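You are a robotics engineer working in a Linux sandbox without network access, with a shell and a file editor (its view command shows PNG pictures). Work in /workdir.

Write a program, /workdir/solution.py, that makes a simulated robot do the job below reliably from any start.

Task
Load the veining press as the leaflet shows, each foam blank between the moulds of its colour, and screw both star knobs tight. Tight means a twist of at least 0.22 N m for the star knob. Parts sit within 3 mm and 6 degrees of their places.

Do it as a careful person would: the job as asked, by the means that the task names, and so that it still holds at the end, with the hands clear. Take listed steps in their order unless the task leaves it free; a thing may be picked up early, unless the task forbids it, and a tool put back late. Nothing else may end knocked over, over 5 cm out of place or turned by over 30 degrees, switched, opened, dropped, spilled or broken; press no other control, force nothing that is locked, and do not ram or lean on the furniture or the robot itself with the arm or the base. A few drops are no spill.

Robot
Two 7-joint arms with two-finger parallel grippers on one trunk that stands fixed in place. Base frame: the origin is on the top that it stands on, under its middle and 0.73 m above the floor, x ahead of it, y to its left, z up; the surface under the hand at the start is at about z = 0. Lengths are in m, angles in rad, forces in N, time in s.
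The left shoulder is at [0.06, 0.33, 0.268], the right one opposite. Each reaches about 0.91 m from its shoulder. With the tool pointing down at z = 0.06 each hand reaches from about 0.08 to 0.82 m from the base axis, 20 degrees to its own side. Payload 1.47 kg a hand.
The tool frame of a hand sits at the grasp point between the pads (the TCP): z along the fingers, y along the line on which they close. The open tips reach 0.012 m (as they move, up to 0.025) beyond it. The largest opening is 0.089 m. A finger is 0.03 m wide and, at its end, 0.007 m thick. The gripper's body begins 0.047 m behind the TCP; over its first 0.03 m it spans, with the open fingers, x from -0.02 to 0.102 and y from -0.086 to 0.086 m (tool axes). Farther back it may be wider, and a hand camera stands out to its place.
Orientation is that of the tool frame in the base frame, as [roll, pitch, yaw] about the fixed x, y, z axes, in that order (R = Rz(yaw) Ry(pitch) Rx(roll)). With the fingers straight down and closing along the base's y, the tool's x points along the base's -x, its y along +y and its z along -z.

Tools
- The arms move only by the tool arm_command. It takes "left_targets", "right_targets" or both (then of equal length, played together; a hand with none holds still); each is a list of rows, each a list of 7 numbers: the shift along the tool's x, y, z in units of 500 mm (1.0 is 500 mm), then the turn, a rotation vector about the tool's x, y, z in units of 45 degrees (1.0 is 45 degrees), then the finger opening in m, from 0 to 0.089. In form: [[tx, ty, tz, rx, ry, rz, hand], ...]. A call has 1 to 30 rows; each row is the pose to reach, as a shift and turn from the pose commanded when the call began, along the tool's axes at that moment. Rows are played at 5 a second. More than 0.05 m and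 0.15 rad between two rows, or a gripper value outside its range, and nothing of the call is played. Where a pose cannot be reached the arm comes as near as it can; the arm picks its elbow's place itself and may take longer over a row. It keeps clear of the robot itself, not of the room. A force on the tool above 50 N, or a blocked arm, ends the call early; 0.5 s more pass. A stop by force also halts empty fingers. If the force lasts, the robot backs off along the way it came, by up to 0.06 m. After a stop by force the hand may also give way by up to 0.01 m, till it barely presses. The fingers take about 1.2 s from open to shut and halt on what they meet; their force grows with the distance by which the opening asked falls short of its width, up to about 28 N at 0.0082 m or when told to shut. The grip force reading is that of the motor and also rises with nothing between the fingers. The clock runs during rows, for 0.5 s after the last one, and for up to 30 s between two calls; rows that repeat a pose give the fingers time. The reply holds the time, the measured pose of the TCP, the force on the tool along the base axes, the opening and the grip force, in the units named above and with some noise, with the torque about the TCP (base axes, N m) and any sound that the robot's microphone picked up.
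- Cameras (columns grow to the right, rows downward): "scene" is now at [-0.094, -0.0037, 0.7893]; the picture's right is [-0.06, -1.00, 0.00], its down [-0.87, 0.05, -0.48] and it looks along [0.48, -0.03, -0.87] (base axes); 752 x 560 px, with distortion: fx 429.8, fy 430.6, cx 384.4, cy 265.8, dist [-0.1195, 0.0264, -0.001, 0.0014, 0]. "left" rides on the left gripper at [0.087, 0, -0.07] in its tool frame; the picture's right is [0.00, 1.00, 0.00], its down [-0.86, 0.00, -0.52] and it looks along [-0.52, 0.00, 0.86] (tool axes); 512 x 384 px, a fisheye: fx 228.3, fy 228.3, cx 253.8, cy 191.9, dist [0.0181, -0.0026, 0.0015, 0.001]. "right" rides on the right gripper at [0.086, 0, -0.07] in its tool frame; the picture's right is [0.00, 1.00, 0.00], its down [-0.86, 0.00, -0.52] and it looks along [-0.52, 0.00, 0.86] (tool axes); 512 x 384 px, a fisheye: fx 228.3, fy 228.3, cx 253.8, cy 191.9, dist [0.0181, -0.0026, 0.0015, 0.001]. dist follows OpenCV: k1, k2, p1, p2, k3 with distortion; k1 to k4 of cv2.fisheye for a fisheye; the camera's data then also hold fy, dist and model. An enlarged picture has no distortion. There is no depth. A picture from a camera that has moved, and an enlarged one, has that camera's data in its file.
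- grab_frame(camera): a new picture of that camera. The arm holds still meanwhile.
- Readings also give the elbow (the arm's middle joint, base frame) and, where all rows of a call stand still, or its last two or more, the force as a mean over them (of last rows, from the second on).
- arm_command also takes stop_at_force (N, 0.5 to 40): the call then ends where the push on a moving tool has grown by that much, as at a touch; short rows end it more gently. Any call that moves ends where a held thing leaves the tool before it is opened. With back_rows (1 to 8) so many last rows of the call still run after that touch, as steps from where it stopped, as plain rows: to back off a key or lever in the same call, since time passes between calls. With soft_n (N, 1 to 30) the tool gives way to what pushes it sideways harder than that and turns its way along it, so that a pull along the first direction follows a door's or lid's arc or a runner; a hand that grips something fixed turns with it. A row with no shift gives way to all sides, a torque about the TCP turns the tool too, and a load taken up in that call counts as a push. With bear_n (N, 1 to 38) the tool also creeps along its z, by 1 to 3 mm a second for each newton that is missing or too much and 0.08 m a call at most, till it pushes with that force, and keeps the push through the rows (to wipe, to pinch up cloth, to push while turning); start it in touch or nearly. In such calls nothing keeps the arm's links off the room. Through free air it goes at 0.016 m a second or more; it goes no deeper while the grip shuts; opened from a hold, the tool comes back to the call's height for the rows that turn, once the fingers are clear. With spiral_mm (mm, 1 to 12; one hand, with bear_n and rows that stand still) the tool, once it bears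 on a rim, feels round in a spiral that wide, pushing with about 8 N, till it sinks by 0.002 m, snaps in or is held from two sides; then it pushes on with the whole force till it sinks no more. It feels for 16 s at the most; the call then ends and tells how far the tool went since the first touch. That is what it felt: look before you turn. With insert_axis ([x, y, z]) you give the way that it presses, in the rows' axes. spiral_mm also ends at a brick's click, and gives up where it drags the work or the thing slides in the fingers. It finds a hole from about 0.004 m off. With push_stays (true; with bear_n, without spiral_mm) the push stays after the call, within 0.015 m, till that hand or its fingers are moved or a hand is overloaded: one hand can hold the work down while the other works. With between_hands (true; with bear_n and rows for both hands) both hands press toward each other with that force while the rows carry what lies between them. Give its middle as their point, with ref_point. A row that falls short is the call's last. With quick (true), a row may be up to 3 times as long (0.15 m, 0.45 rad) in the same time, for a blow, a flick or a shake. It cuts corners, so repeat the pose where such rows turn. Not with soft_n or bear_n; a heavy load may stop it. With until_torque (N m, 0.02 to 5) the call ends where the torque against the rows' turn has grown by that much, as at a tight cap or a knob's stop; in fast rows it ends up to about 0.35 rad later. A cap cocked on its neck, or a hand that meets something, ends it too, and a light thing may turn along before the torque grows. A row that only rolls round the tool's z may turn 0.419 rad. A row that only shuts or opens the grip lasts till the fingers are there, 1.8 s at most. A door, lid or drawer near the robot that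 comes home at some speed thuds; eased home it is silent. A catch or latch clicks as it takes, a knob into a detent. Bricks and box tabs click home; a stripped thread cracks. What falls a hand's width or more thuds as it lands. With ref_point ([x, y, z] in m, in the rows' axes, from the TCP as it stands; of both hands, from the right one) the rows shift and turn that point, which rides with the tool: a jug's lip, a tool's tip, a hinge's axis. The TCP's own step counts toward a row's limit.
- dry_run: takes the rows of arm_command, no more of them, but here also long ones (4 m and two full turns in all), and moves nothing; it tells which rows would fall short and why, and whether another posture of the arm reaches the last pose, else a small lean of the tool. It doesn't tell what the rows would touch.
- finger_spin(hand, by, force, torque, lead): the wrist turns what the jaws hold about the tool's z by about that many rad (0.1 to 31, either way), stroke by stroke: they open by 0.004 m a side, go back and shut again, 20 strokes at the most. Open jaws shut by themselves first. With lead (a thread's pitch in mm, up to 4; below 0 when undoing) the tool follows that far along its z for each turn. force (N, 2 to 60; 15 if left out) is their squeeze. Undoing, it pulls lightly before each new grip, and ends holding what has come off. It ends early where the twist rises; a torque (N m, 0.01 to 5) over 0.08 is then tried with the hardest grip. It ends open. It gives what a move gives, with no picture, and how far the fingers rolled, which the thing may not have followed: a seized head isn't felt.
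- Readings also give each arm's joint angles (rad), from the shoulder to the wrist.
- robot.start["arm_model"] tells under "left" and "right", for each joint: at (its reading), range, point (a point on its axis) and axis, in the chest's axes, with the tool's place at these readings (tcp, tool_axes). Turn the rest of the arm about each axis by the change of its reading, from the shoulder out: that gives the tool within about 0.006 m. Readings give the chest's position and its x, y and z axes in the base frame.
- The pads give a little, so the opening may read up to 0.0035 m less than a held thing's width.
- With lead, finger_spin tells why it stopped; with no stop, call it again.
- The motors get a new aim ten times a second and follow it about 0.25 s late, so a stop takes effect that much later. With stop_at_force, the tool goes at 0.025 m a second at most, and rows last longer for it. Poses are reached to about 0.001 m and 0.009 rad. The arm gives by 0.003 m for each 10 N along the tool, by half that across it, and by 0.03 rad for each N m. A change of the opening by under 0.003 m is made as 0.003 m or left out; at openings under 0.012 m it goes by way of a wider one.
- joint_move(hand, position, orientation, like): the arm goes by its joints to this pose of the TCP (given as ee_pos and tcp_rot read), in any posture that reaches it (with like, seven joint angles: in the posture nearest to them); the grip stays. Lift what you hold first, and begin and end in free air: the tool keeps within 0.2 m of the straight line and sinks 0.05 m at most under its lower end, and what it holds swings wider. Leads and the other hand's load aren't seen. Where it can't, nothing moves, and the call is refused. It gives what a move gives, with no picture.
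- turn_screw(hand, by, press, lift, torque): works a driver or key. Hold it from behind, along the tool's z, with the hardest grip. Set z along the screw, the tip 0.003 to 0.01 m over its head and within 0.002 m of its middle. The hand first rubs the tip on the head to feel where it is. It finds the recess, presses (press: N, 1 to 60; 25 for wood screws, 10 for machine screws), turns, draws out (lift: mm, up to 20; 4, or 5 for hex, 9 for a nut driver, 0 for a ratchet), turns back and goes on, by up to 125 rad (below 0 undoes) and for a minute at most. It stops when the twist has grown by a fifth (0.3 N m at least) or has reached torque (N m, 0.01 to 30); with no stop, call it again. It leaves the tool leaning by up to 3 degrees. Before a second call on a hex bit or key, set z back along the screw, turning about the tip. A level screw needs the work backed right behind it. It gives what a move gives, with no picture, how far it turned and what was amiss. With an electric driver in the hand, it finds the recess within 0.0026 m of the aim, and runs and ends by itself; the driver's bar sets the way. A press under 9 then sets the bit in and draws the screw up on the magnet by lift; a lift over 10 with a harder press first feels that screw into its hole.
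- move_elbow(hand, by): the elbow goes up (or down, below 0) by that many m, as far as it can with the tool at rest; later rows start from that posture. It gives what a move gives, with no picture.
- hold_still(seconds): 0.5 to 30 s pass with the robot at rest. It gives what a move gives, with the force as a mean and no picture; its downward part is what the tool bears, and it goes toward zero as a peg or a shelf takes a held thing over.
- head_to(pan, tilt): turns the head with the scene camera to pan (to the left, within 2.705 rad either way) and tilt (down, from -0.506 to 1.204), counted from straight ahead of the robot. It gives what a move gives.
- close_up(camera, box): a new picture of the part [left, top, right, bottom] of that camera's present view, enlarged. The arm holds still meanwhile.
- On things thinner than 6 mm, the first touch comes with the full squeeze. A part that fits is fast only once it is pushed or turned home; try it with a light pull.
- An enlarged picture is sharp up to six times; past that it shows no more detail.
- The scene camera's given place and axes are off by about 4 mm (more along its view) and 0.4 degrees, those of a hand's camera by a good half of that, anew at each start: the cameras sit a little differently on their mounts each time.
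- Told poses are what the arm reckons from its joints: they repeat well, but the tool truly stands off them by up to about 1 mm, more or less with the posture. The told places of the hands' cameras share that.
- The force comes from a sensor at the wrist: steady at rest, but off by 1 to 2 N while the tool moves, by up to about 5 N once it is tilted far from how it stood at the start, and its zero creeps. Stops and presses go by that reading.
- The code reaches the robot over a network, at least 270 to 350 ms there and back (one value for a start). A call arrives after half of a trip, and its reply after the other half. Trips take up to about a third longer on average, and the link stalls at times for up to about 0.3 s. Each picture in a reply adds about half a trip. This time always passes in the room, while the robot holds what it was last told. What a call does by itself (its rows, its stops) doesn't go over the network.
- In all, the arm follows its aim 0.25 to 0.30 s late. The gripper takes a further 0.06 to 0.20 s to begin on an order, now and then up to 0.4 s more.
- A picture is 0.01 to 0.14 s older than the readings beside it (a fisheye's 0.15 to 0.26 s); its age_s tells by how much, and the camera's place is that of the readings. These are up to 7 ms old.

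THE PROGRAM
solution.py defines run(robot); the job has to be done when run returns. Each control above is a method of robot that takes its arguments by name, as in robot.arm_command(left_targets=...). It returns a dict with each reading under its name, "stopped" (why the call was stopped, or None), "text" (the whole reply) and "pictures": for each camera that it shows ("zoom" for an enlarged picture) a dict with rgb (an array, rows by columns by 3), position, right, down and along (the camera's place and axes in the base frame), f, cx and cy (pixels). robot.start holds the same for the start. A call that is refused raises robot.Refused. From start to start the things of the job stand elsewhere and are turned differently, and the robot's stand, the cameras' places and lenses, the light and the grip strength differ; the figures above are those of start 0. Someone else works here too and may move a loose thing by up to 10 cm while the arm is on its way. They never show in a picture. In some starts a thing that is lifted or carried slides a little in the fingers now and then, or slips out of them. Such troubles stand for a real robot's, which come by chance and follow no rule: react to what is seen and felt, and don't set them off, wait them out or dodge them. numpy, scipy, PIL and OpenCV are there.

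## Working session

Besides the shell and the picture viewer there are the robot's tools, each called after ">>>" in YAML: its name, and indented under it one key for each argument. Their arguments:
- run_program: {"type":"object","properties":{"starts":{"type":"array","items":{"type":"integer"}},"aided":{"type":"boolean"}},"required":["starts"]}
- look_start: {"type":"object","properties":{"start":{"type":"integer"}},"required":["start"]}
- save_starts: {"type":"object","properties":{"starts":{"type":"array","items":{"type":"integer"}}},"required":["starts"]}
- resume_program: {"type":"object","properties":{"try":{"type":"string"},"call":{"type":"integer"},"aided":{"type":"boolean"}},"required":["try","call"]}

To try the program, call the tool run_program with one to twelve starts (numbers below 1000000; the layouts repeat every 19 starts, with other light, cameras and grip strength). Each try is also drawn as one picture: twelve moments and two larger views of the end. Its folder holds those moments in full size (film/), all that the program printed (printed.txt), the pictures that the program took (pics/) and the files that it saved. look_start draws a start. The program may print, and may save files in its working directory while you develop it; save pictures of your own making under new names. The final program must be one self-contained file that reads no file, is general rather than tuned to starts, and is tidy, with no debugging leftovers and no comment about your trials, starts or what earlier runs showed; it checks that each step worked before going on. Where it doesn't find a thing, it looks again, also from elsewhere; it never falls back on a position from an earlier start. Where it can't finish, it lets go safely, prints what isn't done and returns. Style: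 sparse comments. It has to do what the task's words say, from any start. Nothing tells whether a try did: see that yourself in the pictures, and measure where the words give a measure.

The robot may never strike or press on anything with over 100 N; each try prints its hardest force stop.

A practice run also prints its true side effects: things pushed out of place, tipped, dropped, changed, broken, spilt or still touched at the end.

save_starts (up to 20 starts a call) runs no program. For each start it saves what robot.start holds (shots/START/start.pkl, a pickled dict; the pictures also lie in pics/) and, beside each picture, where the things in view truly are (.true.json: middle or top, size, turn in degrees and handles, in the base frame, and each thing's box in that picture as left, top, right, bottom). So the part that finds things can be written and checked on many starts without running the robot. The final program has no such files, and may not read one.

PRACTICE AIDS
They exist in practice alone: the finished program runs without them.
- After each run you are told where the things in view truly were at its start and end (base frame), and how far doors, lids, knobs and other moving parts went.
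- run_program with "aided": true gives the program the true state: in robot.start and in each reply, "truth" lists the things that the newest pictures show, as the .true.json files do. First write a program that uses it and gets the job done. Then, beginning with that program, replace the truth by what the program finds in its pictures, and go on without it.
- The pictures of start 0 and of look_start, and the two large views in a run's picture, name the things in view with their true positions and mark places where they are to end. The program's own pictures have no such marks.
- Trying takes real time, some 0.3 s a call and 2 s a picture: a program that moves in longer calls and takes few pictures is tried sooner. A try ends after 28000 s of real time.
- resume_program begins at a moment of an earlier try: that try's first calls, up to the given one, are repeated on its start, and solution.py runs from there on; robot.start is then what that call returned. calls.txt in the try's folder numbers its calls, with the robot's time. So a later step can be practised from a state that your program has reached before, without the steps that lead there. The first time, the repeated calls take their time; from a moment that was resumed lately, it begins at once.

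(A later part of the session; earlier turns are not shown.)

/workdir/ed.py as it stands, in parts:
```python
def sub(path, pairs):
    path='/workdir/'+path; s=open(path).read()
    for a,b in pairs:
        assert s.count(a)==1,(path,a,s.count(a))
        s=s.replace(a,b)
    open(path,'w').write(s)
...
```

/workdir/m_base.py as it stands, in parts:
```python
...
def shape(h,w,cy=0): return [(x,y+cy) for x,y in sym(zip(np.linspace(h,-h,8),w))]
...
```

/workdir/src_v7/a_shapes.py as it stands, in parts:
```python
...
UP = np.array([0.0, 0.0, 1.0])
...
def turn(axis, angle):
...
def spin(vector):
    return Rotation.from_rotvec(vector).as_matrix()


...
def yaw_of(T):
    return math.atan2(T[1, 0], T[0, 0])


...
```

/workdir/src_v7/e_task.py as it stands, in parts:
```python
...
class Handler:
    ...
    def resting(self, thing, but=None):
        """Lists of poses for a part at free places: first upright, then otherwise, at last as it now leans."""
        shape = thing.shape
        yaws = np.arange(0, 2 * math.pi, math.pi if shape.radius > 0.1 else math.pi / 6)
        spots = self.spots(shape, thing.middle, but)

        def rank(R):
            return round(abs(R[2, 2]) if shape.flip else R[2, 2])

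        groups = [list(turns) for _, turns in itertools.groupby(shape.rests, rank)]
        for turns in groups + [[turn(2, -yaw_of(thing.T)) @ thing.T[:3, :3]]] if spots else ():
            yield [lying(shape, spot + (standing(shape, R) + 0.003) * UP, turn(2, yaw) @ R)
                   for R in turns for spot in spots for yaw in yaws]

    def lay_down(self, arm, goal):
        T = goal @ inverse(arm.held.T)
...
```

```bash
cd /workdir && sed -n 475,870p src/e_task.py
```

```text
class Seat:
    """A place in the press: its pose on the base, and the height at which a part enters it."""

    def __init__(self, name, y, z, mouth, on=None):
        self.name, self.shape, self.on = name, SHAPES[name], on
        self.T, self.mouth = pose((0, y * MM, z * MM)), mouth * MM
        self.on_stud = self.mouth >= STUD_TOP - MM

    def hidden(self, filled):
        """Whether a mould or a blank is out of sight when those seats are filled."""
        return any(s.name == 'bar' or ('upper' in s.name and s is not self and s.on in (self, self.on)) for s in filled)


def leaflet():
    lower = {kind: Seat(f'lower {kind} mould', y, 12, 17) for kind, y in POCKETS.items()}
    return [*lower.values(),
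            *(Seat(f'{kind} blank', y, 23, 30, lower[kind]) for kind, y in POCKETS.items()),
            *(Seat(f'upper {kind} mould', y, 25, 30, lower[kind]) for kind, y in POCKETS.items()),
            *(Seat('sleeve', y, 12, 79) for y in STUDS), Seat('bar', 0, 44, 79),
            *(Seat('washer', y, 56, 79) for y in STUDS), *(Seat('knob', y, 69, 79) for y in STUDS)]


class Job(Handler):
    def __init__(self, robot):
        super().__init__(robot)
        self.seats, self.tight = leaflet(), []

    def seat_pose(self, seat):
        """Where the part is to lie, in the base's frame."""
        if seat.on:
            return self.rig.seated[seat.on].T @ inverse(seat.on.T) @ seat.T
        return seat.T

    def aim_at(self, arm, seat, end, sway):
        """The tool pose that puts the held part on its seat, with that end swayed to the side."""
        swayed = pose((abs(end) * sway / 2, 0, 0), turn(2, -end * sway / (np.ptp(STUDS) * MM)))
        goal = nearest_variant(seat.shape, self.rig.base.T @ swayed @ self.seat_pose(seat), arm.tool @ arm.held.T)
        return goal @ inverse(arm.held.T)

    def caught_end(self, arm, idle):
        """The end of the held bar that rests on top of its stud: 1 for the left, -1 for the right, else 0."""
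        across = self.rig.base.T[:3, 0]
        twist = (arm.reading('moment') - idle) @ across
        slope = np.cross(UP, (arm.tool @ arm.held.T)[:3, 2]) @ across
        return np.sign(twist) if abs(twist) > 0.17 else np.sign(slope) * (abs(slope) > 0.05)

    def measure_mould(self, seat, shots):
        """Measures the lower mould that a blank or an upper mould goes into."""
        rig, mould = self.rig, self.rig.seated[seat.on]
        T, found, share = refine(shots, mould.shape, rig.base.T @ mould.T, [0.002, 0.002, 3e-4, 0.002, 0.002, 0.03],
                                 2 * MM, rig.base.solids())
        if share > 0.5 and found < 0.45:
            raise Trouble(f'the {seat.on.name} does not show in its pocket')
        if share > 0.5 and found > 0.75:
            mould.T = level(inverse(rig.base.T) @ T)

    def slide_down(self, arm, seat, T):
        """Takes a part down its stud to the tool pose T; it may catch where the thread ends."""
        end = T[2, 3] - (0.004 if seat.name == 'knob' else 0.001)
        arm.move(shifted(T, (end - T[2, 3]) * UP), guard=5, gently=0.006)
        if seat.T[2, 3] < THREAD_END and arm.tool[2, 3] > end + 0.008:
            arm.bear(bear_n=8, spiral_mm=1.5)
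            arm.move(shifted(arm.aim, min(0.0, end - arm.aim[2, 3]) * UP), guard=5, gently=0.006)

    def insert(self, arm, seat, goal):
        """Lowers the held part on to its seat and lets go."""
        rig = self.rig
        aside = np.array([math.copysign(0.085, arm.aim[0, 3] - goal[0, 3]) * (seat.name == 'bar'), 0, 0])
        T = goal @ inverse(arm.held.T)
        arm.travel(shifted(self.above(arm, T), aside), arm.posture(T)[0])
        depth, caught = seat.mouth - seat.T[2, 3], 0
        for attempt in range(6):
            self.measure_hold(arm)
            mouth = carry(rig.base.T, seat.T[:3, 3] * (1, 1, 0) + seat.mouth * UP)
            shots = rig.measure_base(arm, mouth - 0.02 * UP * seat.on_stud if seat.name != 'bar' else None)
            if seat.on:
                self.measure_mould(seat, shots[1:])
            T = self.aim_at(arm, seat, caught, SWAYS[attempt])
            arm.move(shifted(T, (arm.aim[2, 3] - T[2, 3]) * UP))
            idle = arm.reading('moment')
            if attempt == 0 and not seat.on_stud:
                arm.move(shifted(T, (depth + 0.018) * UP), guard=6)
                continue
            if 'blank' in seat.name:
                arm.move(self.above(arm, T, mouth[2] + 0.0012), guard=4, gently=0.004)
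                break
            entered = depth - 0.0045 if seat.on_stud else 0.002
            arm.move(shifted(T, (depth - 0.006 if seat.on_stud else -0.0015) * UP), guard=4, gently=0.011)
            for way in [YIELDING] * 2 * seat.on_stud + [SPIRAL] * (attempt >= 2 + seat.on_stud):
                if arm.tool[2, 3] - T[2, 3] > entered:
                    arm.bear(**way)
                    T = shifted(arm.aim, (T[2, 3] - arm.aim[2, 3]) * UP)
            caught = self.caught_end(arm, idle) if seat.name == 'bar' else 0
            if arm.tool[2, 3] - T[2, 3] < entered and not caught:
                if seat.on_stud:
                    self.slide_down(arm, seat, T)
                break
            arm.move(shifted(arm.aim, (T[2, 3] + depth + 0.022 - arm.aim[2, 3]) * UP))
            if seat.name == 'bar':
                arm.move(shifted(arm.aim, aside))
        else:
            raise Trouble(f'the {seat.name} does not go in')
        self.release(arm)

    def view_seat(self, arm, seat):
        """The pose, on the base, of the part on a seat; None where none shows there."""
        rig, shape = self.rig, seat.shape
        known = rig.seated.get(seat)
        expected = rig.seated[seat] = known or Thing(shape, self.seat_pose(seat))
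        try:
            middle = carry(rig.base.T, expected.middle)
            shot = rig.measure_base(arm, middle if shape.radius < 0.1 else None, shape.radius + 0.015)[-1]
        finally:
            del rig.seated[seat]
            others = rig.blockers()
            rig.seated.update({seat: known} if known else {})
        want = rig.base.T @ expected.T
        if 'upper' in seat.name:
            others = [s for s in others if s.top > want[2, 3] + 0.012]
        if 'blank' in seat.name:
            if not filled(shot, rig.placed(seat.on), [s for t in rig.loose for s in t.solids()]):
                return None
        guesses = [want]
        if seat.name == 'knob':
            guesses = [want @ pose((0, 0, z), turn(2, k * math.pi / 18)) for k in range(6) for z in (0, -0.004, 0.004)]
        T, found, share = max((refine([shot], shape, G, [0.003, 0.003, 0.004, 0.05, 0.05, 0.1], 3 * MM, others)
                               for G in guesses), key=lambda r: r[1])
        coloured = (known and 'lower' in seat.name) or colour_miss(shot, shape, T) < 0.3
        if found > 0.65 and share > 0.3 and coloured:
            return inverse(rig.base.T) @ T

    def check_seat(self, arm, seat, views=(None, 1.6, -2.6)):
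        """Looks whether the seat holds its part as it should, and enters it in the list if so."""
        rig, want = self.rig, self.seat_pose(seat)
        for turned in views:
            if turned is not None:
                rig.view_from(arm, carry(rig.base.T, want[:3, 3]), 0.17, turned)
            T = self.view_seat(arm, seat)
            if T is not None:
                error = inverse(want) @ T
                straight = error[2, 2] > 0.996 and (abs(yaw_of(error)) < 0.08 or seat.shape.period < 1.1)
                if straight and norm(error[:2, 3]) < 0.0025 and abs(error[2, 3]) < 0.003:
                    T[2, 3] = T[2, 3] if seat.on_stud else want[2, 3]
                    rig.seated[seat] = Thing(seat.shape, level(T))
                    return True
        return False

    def landed(self, seat, place, views):
        """Whether a missing part lies on its seat; lying amiss there, it may hide the base."""
        try:
            return self.check_seat(self.rig.nearer_arm(place), seat, views)
        except Moved:
            self.rig.relocate_base()
            return False

    def find(self, seat):
        """Accounts for a missing part, which may lie on this seat, or under or hard by another part."""
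        rig = self.rig
        place = carry(rig.base.T, seat.T[:3, 3])
        if norm((rig.last_seen.get(seat.name, place + 1) - place)[:2]) < 0.03 and self.landed(seat, place, (0,)):
            return
        rig.recover(seat.name)
        there = [t for t in rig.loose if t.shape is seat.shape and norm(t.T[:3, 3] - place) < 0.006]
        if there or rig.missing(seat.name) > 0:
            rig.loose = [t for t in rig.loose if t not in there]
            if self.landed(seat, place, (0, 1.6)):
                return
            rig.loose += there
        if rig.missing(seat.name) > 0:
            places = [t.points for t in rig.phantoms if t.shape is seat.shape]
            lids = [t for t in rig.loose if t.shape.radius > 1.3 * seat.shape.radius and t.middle[2] > 0.017
                    or any(clearance(points, t.shadows()) < 0.01 for points in places)]
            rig.reconsider(seat.shape)
            if not any(self.shift(t) for t in sorted(lids, key=lambda t: -t.shape.radius)):
                raise Trouble(f'the {seat.name} is nowhere to be seen')

    def nudge(self, blank, seat):
        """Shoves a blank that has caught on the rim of its cavity in between the fingers; returns whether it tried."""
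        rig = self.rig
        goal = rig.base.T @ self.seat_pose(seat) @ pose((seat.mouth - seat.T[2, 3]) * UP)
        off = inverse(goal) @ blank.T
        caught = norm(off[:2, 3]) < 0.012 and abs(yaw_of(off)) < 0.45 and blank.points[:, 2].min() < goal[2, 3] - 0.0015
        if not caught or self.tried.count(seat) >= 6:
            return False
        if not blank.views:
            rig.visit(blank)
            return True
        here, solids, options = goal @ level(shifted(off, -off[2, 3] * UP)), self.surroundings(blank, goal[2, 3]), []
        for arm, (yaw, x, width, *_) in itertools.product(rig.arms.values(), pinches(seat.name)):
            grasp = Grasp((x, 0, 0.6), turn(2, math.radians(yaw)) @ DOWN, width, 0)
            cost, joints, opening = self.rate(arm, here @ grasp.T, grasp.width + np.array([0.009, 0.005]), solids)
            cost += 3 * self.tried.count(width) - 2000 * abs(off[:3, 3] @ grasp.T[:3, 1])
            options.append((cost, arm, grasp, joints, opening, width))
        _, arm, grasp, joints, opening, width = min(options, key=first)
        if joints is None:
            return False
        self.tried += [seat, width]
        self.disturbed = True
        rig.forget(blank)
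        rig.park(arm.other)
        arm.travel(self.above(arm, here @ grasp.T), joints)
        arm.grip(opening)
        self.feel_floor(arm, here @ grasp.T, grasp.width)
        arm.grip(grasp.width - 0.0045, 0.003)
        end = goal @ grasp.T
        arm.move(shifted(end, (arm.aim - end)[2, 3] * UP), guard=5, gently=0.02)
        arm.grip(grasp.width + 0.005)
        self.rise(arm)
        return True

    def fill(self, seat):
        """Takes one step toward having the part on its seat; first, nothing is left on the base or on a blank."""
        rig = self.rig
        strays = sorted(rig.strays(), key=lambda t: -t.middle[2])
        burdened = [t for t in rig.loose if 'blank' in t.shape.name and self.burdened(t)]
        urgent = [t for t in strays + burdened if t.shape is not seat.shape or self.cocked(t)]
        if urgent:
            return self.free(urgent[0], next(self.resting(urgent[0], urgent[0]), []))
        things = strays or [t for t in rig.loose if t.shape is seat.shape]
        if not things or (rig.missing(seat.name) > 0 and seat.name in rig.last_seen):
            return self.find(seat)
        drop = 0.015 if 'blank' in seat.name else 0.005 if seat.name == 'washer' else 0.002
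        goals = variants(seat.shape, shifted(rig.base.T @ self.seat_pose(seat), drop * UP))
        if 'blank' in seat.name and self.nudge(things[0], seat):
            return
        plans = [self.plan(t, goals, rig.arms.values(), 0.55) for t in things]
        if not any(plans):
            return self.free(things[0], goals)
        plan = self.pick(min(filter(None, plans), key=lambda p: p.cost))
        self.insert(plan.arm, seat, plan.goal)
        if not self.check_seat(plan.arm, seat):
            raise Trouble(f'the {seat.name} does not sit right')
        del rig.last_seen[seat.name]
        self.tried = []

    def audit(self):
        """Looks again at the moulds and blanks, which a hand or a falling part may have upset."""
        rig = self.rig
        for seat in self.seats[4:6] + self.seats[:4]:
            if seat in rig.seated and not seat.hidden(rig.seated):
                if not self.check_seat(rig.nearer_arm(rig.base.middle), seat, (0, 1.6, -2.6)):
                    rig.unseat(seat)
                    rig.recover(seat.name)
        self.disturbed = False

    def advance(self, seats):
        """Takes one step toward having all these seats filled."""
        rig = self.rig
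        seat = next((s for s in seats if s not in rig.seated), None)
        if seat is None or (self.disturbed and rig.missing(seat.name) <= 0 and not rig.strays()):
            self.audit()
        else:
            self.fill(seat)

    def load(self, seats):
        self.persist(f'placing the {seats[-1].name}', lambda: self.advance(seats),
                     lambda: all(s in self.rig.seated for s in seats) and not self.disturbed)

    def measure_knob(self, arm, seat):
        knob, T = self.rig.seated[seat], self.view_seat(arm, seat)
        if T is None:
            if knob.T[2, 3] > seat.T[2, 3] - 0.002 and not self.check_seat(arm, seat, (1.6, -2.6)):
                self.rig.unseat(seat)
            raise Trouble('a knob does not show on its stud')
        knob.T = nearest_variant(knob.shape, level(T), knob.T)

    def reach_knob(self, arm, seat):
        """Brings the open fingers round a knob, with the wrist turned back for a stroke."""
        rig, knob = self.rig, self.rig.seated[seat]
        rig.park(arm.other)
        holds = [Grasp((0, 0, 7), turn(2, k * STAR) @ DOWN, 34.5, 0).T for k in range(6)]
        postures = [arm.posture(rig.base.T @ knob.T @ hold, centred=True) for hold in holds]
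        (joints, _), hold = min(zip(postures, holds), key=lambda option: option[0][1])
        if joints is None:
            raise Trouble('a knob is out of reach')
        hold = hold @ pose(R=turn(2, -STROKE / 2))
        arm.travel(self.above(arm, rig.base.T @ knob.T @ hold), joints - np.eye(7)[6] * arm.side * STROKE / 2)
        arm.grip(0.05)
        self.measure_knob(arm, seat)
        T = rig.base.T @ knob.T @ hold
        arm.move(self.above(arm, T, HOVER - 0.005))
        if arm.move(T, guard=5):
            raise Trouble('the fingers met something over a knob')

    def run_down(self, arm, knob):
        """Turns a knob stroke by stroke; returns whether it came to a stop."""
        strokes = (knob.T[2, 3] - KNOB_DOWN) / SINK
        for stroke in range(round(strokes) + 3):
            if abs(arm.width - 0.034) > 0.004:
                raise Trouble('the fingers missed a knob')
            start = arm.aim
            stopped = arm.roll(STROKE, 0.4 if stroke < strokes - 2 else 0.2, 0.0012, until_torque=0.12)
            turned = wrap(yaw_of(inverse(start) @ arm.aim) - STROKE / 2) + STROKE / 2
            sunk = min(SINK * turned / STROKE, max(0.0, knob.T[2, 3] - KNOB_DOWN))
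            knob.T = knob.T @ pose(-sunk * UP, turn(2, -turned))
            back = round(turned / STAR) * STAR
            if back > 0:
                arm.roll(-back, 0.4, sunk - (start[2, 3] - arm.aim[2, 3]), [0.05], [0.05, 0.0])
            if stopped:
                return True
        return False

    def tighten(self, arm, idle):
        """Turns on in small steps; returns whether the twist that tells a tight knob was felt."""
        for step in range(26):
            arm.roll(0.045, 0.4, after=[0.0] * 2)
            if step >= 8 and arm.reading('moment')[2] - idle < 0.1:
                break
            if arm.reading('moment')[2] - idle > TWIST:
                arm.play([arm.row(arm.aim)] * 3, arm.aim)
                if arm.reading('moment')[2] - idle > 0.9 * TWIST:
                    return True
        return False

    def screw(self, seat):
        """Screws a knob down and tight, and sees that it then sits on its washer."""
        if seat not in self.rig.seated:
            return self.fill(seat)
        arm, knob = self.rig.arms['left'], self.rig.seated[seat]
        self.reach_knob(arm, seat)
        idle = arm.reading('moment')[2]
        arm.grip(0.0)
        tight = self.run_down(arm, knob) and self.tighten(arm, idle)
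        arm.grip(0.05)
        self.rise(arm)
        self.measure_knob(arm, seat)
        if tight and knob.T[2, 3] > KNOB_DOWN + 0.0018:
            raise Trouble('a knob has stuck short of its washer')
        if tight:
            self.tight.append(seat)

    def regroup(self, doubt_base=False):
        """Gets both hands empty and clear after a step has failed."""
        rig, self.disturbed = self.rig, True
        for arm in rig.arms.values():
            arm.aim = arm.tool
            if not arm.held and arm.reading('finger_force') > 2:
                arm.grip(arm.width + 0.012)
            self.rise(arm)
            if arm.held:
                self.put_aside(arm)
        if doubt_base and rig.surveyed:
            rig.relocate_base()

    def persist(self, what, step, done, tries=36):
        """Repeats a step until it is done, within so many tries and a limit of time."""
        troubled = doubt_base = False
        deadline = self.rig.state['time_s'] + PATIENCE
        for attempt in range(1, tries + 1):
            try:
                if troubled:
                    self.regroup(doubt_base)
                    troubled = doubt_base = False
                if not done():
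                    step()
                if done():
                    return
            except (Trouble, ValueError) as trouble:
                print(f'{what}: {trouble}')
                troubled, doubt_base = True, doubt_base or isinstance(trouble, Moved) or attempt % 5 == 0
            if self.rig.state['time_s'] > deadline:
                break
        raise Trouble(what)

    def work(self):
        rig = self.rig
        self.persist('finding the press', rig.survey, lambda: rig.surveyed, 4)
        for count in range(len(self.seats)):
            self.load(self.seats[:count + 1])
        for seat in (self.seats[-2], self.seats[-1], self.seats[-2]):
            count = self.tight.count(seat)
            self.persist('screwing a knob', lambda: self.screw(seat), lambda: self.tight.count(seat) > count, 16)

    def finish(self):
        """Leaves the hands empty and clear, and tells what is not done."""
        for _ in range(3):
            with suppress(Trouble):
                self.regroup()
        for arm in self.rig.arms.values():
            with suppress(Trouble):
                self.rig.park(arm)
        left = [f'placing the {seat.name}' for seat in self.seats if seat not in self.rig.seated]
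        left += ['tightening a knob' for seat in self.seats[-2:] if seat not in self.tight]
        print('Not done: ' + ', '.join(left) if left else 'The press is loaded and both knobs are tight.')


def run(robot):
    job = Job(robot)
    try:
        job.work()
    except Exception as trouble:
        print('Gave up', trouble)
    job.finish()
```

```bash
cd /workdir && cp -r src src_v8 && cat ed.py && cat build.sh && python - <<'E'
from ed import *
sub('src/e_task.py', """        groups = [list(turns) for _, turns in itertools.groupby(shape.rests, rank)]
        for turns in groups + [[turn(2, -yaw_of(thing.T)) @ thing.T[:3, :3]]] if spots else ():
""", """        groups = [list(turns) for _, turns in itertools.groupby(shape.rests, rank)]
        leaning = turn(2, -yaw_of(thing.T)) @ thing.T[:3, :3]
        if 'blank' in shape.name:  # tipped so far that it falls flat
            leaning = spin(math.copysign(0.65, leaning[2, 2]) * np.cross(leaning[:, 2], UP)) @ leaning
        for turns in groups + [[leaning]] if spots else ():
""")
E
grep -n "def standing" -A6 src/a_shapes.py; grep -n "def lying" -A5 src/a_shapes.py; grep -n "def spin" -A5 src/a_shapes.py; python mkresume.py 038_160:101 && ./build.sh devlog.py resume.py x4.py; cat x4.py; ls runs | tail -8
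```

```text
def sub(path, pairs):
    path='/workdir/'+path; s=open(path).read()
    for a,b in pairs:
        assert s.count(a)==1,(path,a,s.count(a))
        s=s.replace(a,b)
    open(path,'w').write(s)
def between(path,a,b,new):
    path='/workdir/'+path; s=open(path).read(); assert s.count(a)==1,a
    i=s.index(a); j=s.index(b,i+1) if b else len(s)
    open(path,'w').write(s[:i]+new+s[j:])
#!/bin/bash
# usage: build.sh [extra files]  -> solution.py
cd /workdir && cat src/[a-z]_*.py "$@" > solution.py && python -c "import ast;ast.parse(open('solution.py').read())"
56:def spin(vector):
57-    return Rotation.from_rotvec(vector).as_matrix()
58-
59-
60:def spin_of(R):
61-    return Rotation.from_matrix(R).as_rotvec()
62-
63-
64-def partway(A, B, share):
65-    return pose(A[:3, 3] + share * (B - A)[:3, 3], spin(share * spin_of(B[:3, :3] @ A[:3, :3].T)) @ A[:3, :3])
038_160 resume at call 101
def work(self):
    self.load(self.seats[:len(self.rig.seated) + 1])
Job.work = work
038_start179
039_start116
040_start116
041_start160
042_start160
043_start160
044_start160
045_start160Traceback (most recent call last):
  File "<stdin>", line 2, in <module>
TypeError: sub() takes 2 positional arguments but 3 were given
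```

```bash
cd /workdir && python - <<'E'
from ed import *
sub('src/e_task.py', [("""        groups = [list(turns) for _, turns in itertools.groupby(shape.rests, rank)]
        for turns in groups + [[turn(2, -yaw_of(thing.T)) @ thing.T[:3, :3]]] if spots else ():
""", """        groups = [list(turns) for _, turns in itertools.groupby(shape.rests, rank)]
        leaning = turn(2, -yaw_of(thing.T)) @ thing.T[:3, :3]
        if 'blank' in shape.name:  # tipped so far that it falls flat
            leaning = spin(math.copysign(0.65, leaning[2, 2]) * np.cross(leaning[:, 2], UP)) @ leaning
        for turns in groups + [[leaning]] if spots else ():
""")])
E
grep -n "def standing" -A6 src/*.py; grep -n "def lying" -A5 src/*.py; grep -n "def yaw_of" -A3 src/*.py; grep -n "rests" src/*.py;  ./build.sh devlog.py resume.py x4.py
```

```text
src/b_vision.py:292:def standing(shape, R):
src/b_vision.py-293-    """How high the middle of a shape that is turned so is over the floor."""
src/b_vision.py-294-    return -((shape.corners - shape.middle) @ R[2]).min()
src/b_vision.py-295-
src/b_vision.py-296-
src/b_vision.py-297-def attitudes(shape, thorough):
src/b_vision.py-298-    """Lists of the ways up that a part may have: its rests first; thorough ones have it leaning in any way."""
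src/b_vision.py:287:def lying(shape, middle, R):
src/b_vision.py-288-    """The pose of a shape with its middle at that place."""
src/b_vision.py-289-    return pose(middle - R @ shape.middle, R)
src/b_vision.py-290-
src/b_vision.py-291-
src/b_vision.py-292-def standing(shape, R):
src/a_shapes.py:72:def yaw_of(T):
src/a_shapes.py-73-    return math.atan2(T[1, 0], T[0, 0])
src/a_shapes.py-74-
src/a_shapes.py-75-
src/a_shapes.py:171:        self.rests = [np.eye(3)] + [turn(1, math.pi)] * flip
src/a_shapes.py:216:        self.rests += turns
src/a_shapes.py:275:    """The stands, rests and pegs that are fixed on the board, and the leaflet behind it."""
src/a_shapes.py:293:        self.views = 0  # close views that the pose rests on
src/b_vision.py:298:    """Lists of the ways up that a part may have: its rests first; thorough ones have it leaning in any way."""
src/b_vision.py:299:    rests = [R for R in shape.rests if (R[2, 2] > -0.5 if shape.flip else thorough or R[2, 2] > 0.5)]
src/b_vision.py:300:    yield from ([R] for R in rests)
src/e_task.py:325:        groups = [list(turns) for _, turns in itertools.groupby(shape.rests, rank)]
src/e_task.py:518:        """The end of the held bar that rests on top of its stud: 1 for the left, -1 for the right, else 0."""
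```

>>> resume_program:
  try: "038_start160"
  call: 101

```text
start 160: the program ran to its end; ended at 288 s after 60 calls; force stops 0; side effects: none; picture: runs/046_start160/film.png
truly, at the start (base frame, m): lower leaf mould middle [0.239, 0.455, 0.015], turned -90.0 degrees; leaf blank middle [0.239, 0.29, 0.017], turned -90.0 degrees; upper leaf mould middle [0.239, 0.37, 0.016], turned -90.0 degrees; stop sleeve middle [0.202, 0.067, 0.022], turned 49.0 degrees; thick washer middle [0.239, -0.155, 0.017], turned -90.0 degrees; lower petal mould middle [0.339, 0.455, 0.015], turned -90.0 degrees; petal blank middle [0.341, 0.287, 0.017], turned -93.0 degrees; upper petal mould middle [0.339, 0.37, 0.016], turned -90.0 degrees; stop sleeve middle [0.459, -0.182, 0.022], turned -84.0 degrees; thick washer middle [0.339, -0.155, 0.017], turned -90.0 degrees; press bar middle [0.383, 0.209, 0.023], turned -84.0 degrees; star knob middle [0.239, -0.257, 0.016], turned -139.0 degrees; star knob middle [0.339, -0.24, 0.016], turned -90.0 degrees; press leaflet middle [0.6, 0.104, 0.133], turned -91.0 degrees; press project board middle [0.324, 0.1, 0.009], turned -90.0 degrees; press base middle [0.284, 0.1, 0.046], turned -90.0 degrees
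truly, at the end (base frame, m): lower leaf mould middle [0.284, 0.137, 0.027], turned -90.0 degrees; leaf blank middle [0.284, 0.137, 0.03], turned -90.0 degrees; upper leaf mould middle [0.239, 0.37, 0.016], turned -90.0 degrees; stop sleeve middle [0.202, 0.067, 0.022], turned 49.0 degrees; thick washer middle [0.239, -0.155, 0.017], turned -90.0 degrees; lower petal mould middle [0.284, 0.062, 0.027], turned -90.0 degrees; petal blank middle [0.284, 0.062, 0.03], turned -90.0 degrees; upper petal mould middle [0.339, 0.37, 0.016], turned -90.0 degrees; stop sleeve middle [0.459, -0.182, 0.022], turned -84.0 degrees; thick washer middle [0.339, -0.155, 0.017], turned -90.0 degrees; press bar middle [0.386, 0.21, 0.018], turned -88.0 degrees; star knob middle [0.239, -0.257, 0.016], turned -139.0 degrees; star knob middle [0.339, -0.24, 0.016], turned -90.0 degrees
calls 161 time 287.7 cpu 12
```

```bash
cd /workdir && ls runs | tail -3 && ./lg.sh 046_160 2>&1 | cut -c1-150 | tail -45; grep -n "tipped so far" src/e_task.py
```

```text
044_start160
045_start160
046_start160
 110 196.6 PRINT placing the petal blank: the petal blank cannot be taken as planned
 119 207.9 SHIFT audit 3
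 133 242.4 SHIFT petal blank True
 161 287.7 PRINT Not done: placing the upper leaf mould, placing the upper petal mould, placing the sleeve, placing the sleeve, pl
327:        if 'blank' in shape.name:  # tipped so far that it falls flat
```

```bash
cd /workdir && ./build.sh && python lint.py; export OMP_NUM_THREADS=1 OPENBLAS_NUM_THREADS=1; timeout 560 python fuzz.py 2 0-5 2>&1 | tail -8 | cut -c1-200; wc -l solution.py; grep -n "open(\|pickle\|truth\|devlog" solution.py | head
```

```text
unused def run
2 OK llmR lpmL lbL12 pbL ulmL60 upmL60 sR15 sL15 bR wR wL kR kR15 room 12 15s ['upper leaf mould[217. 197.]u0', 'bar[ 417. -280.]u1', 'upper petal mould[360. 239.]u0'] upper petal mould: there is no c
6 of 6
2392 solution.py
```

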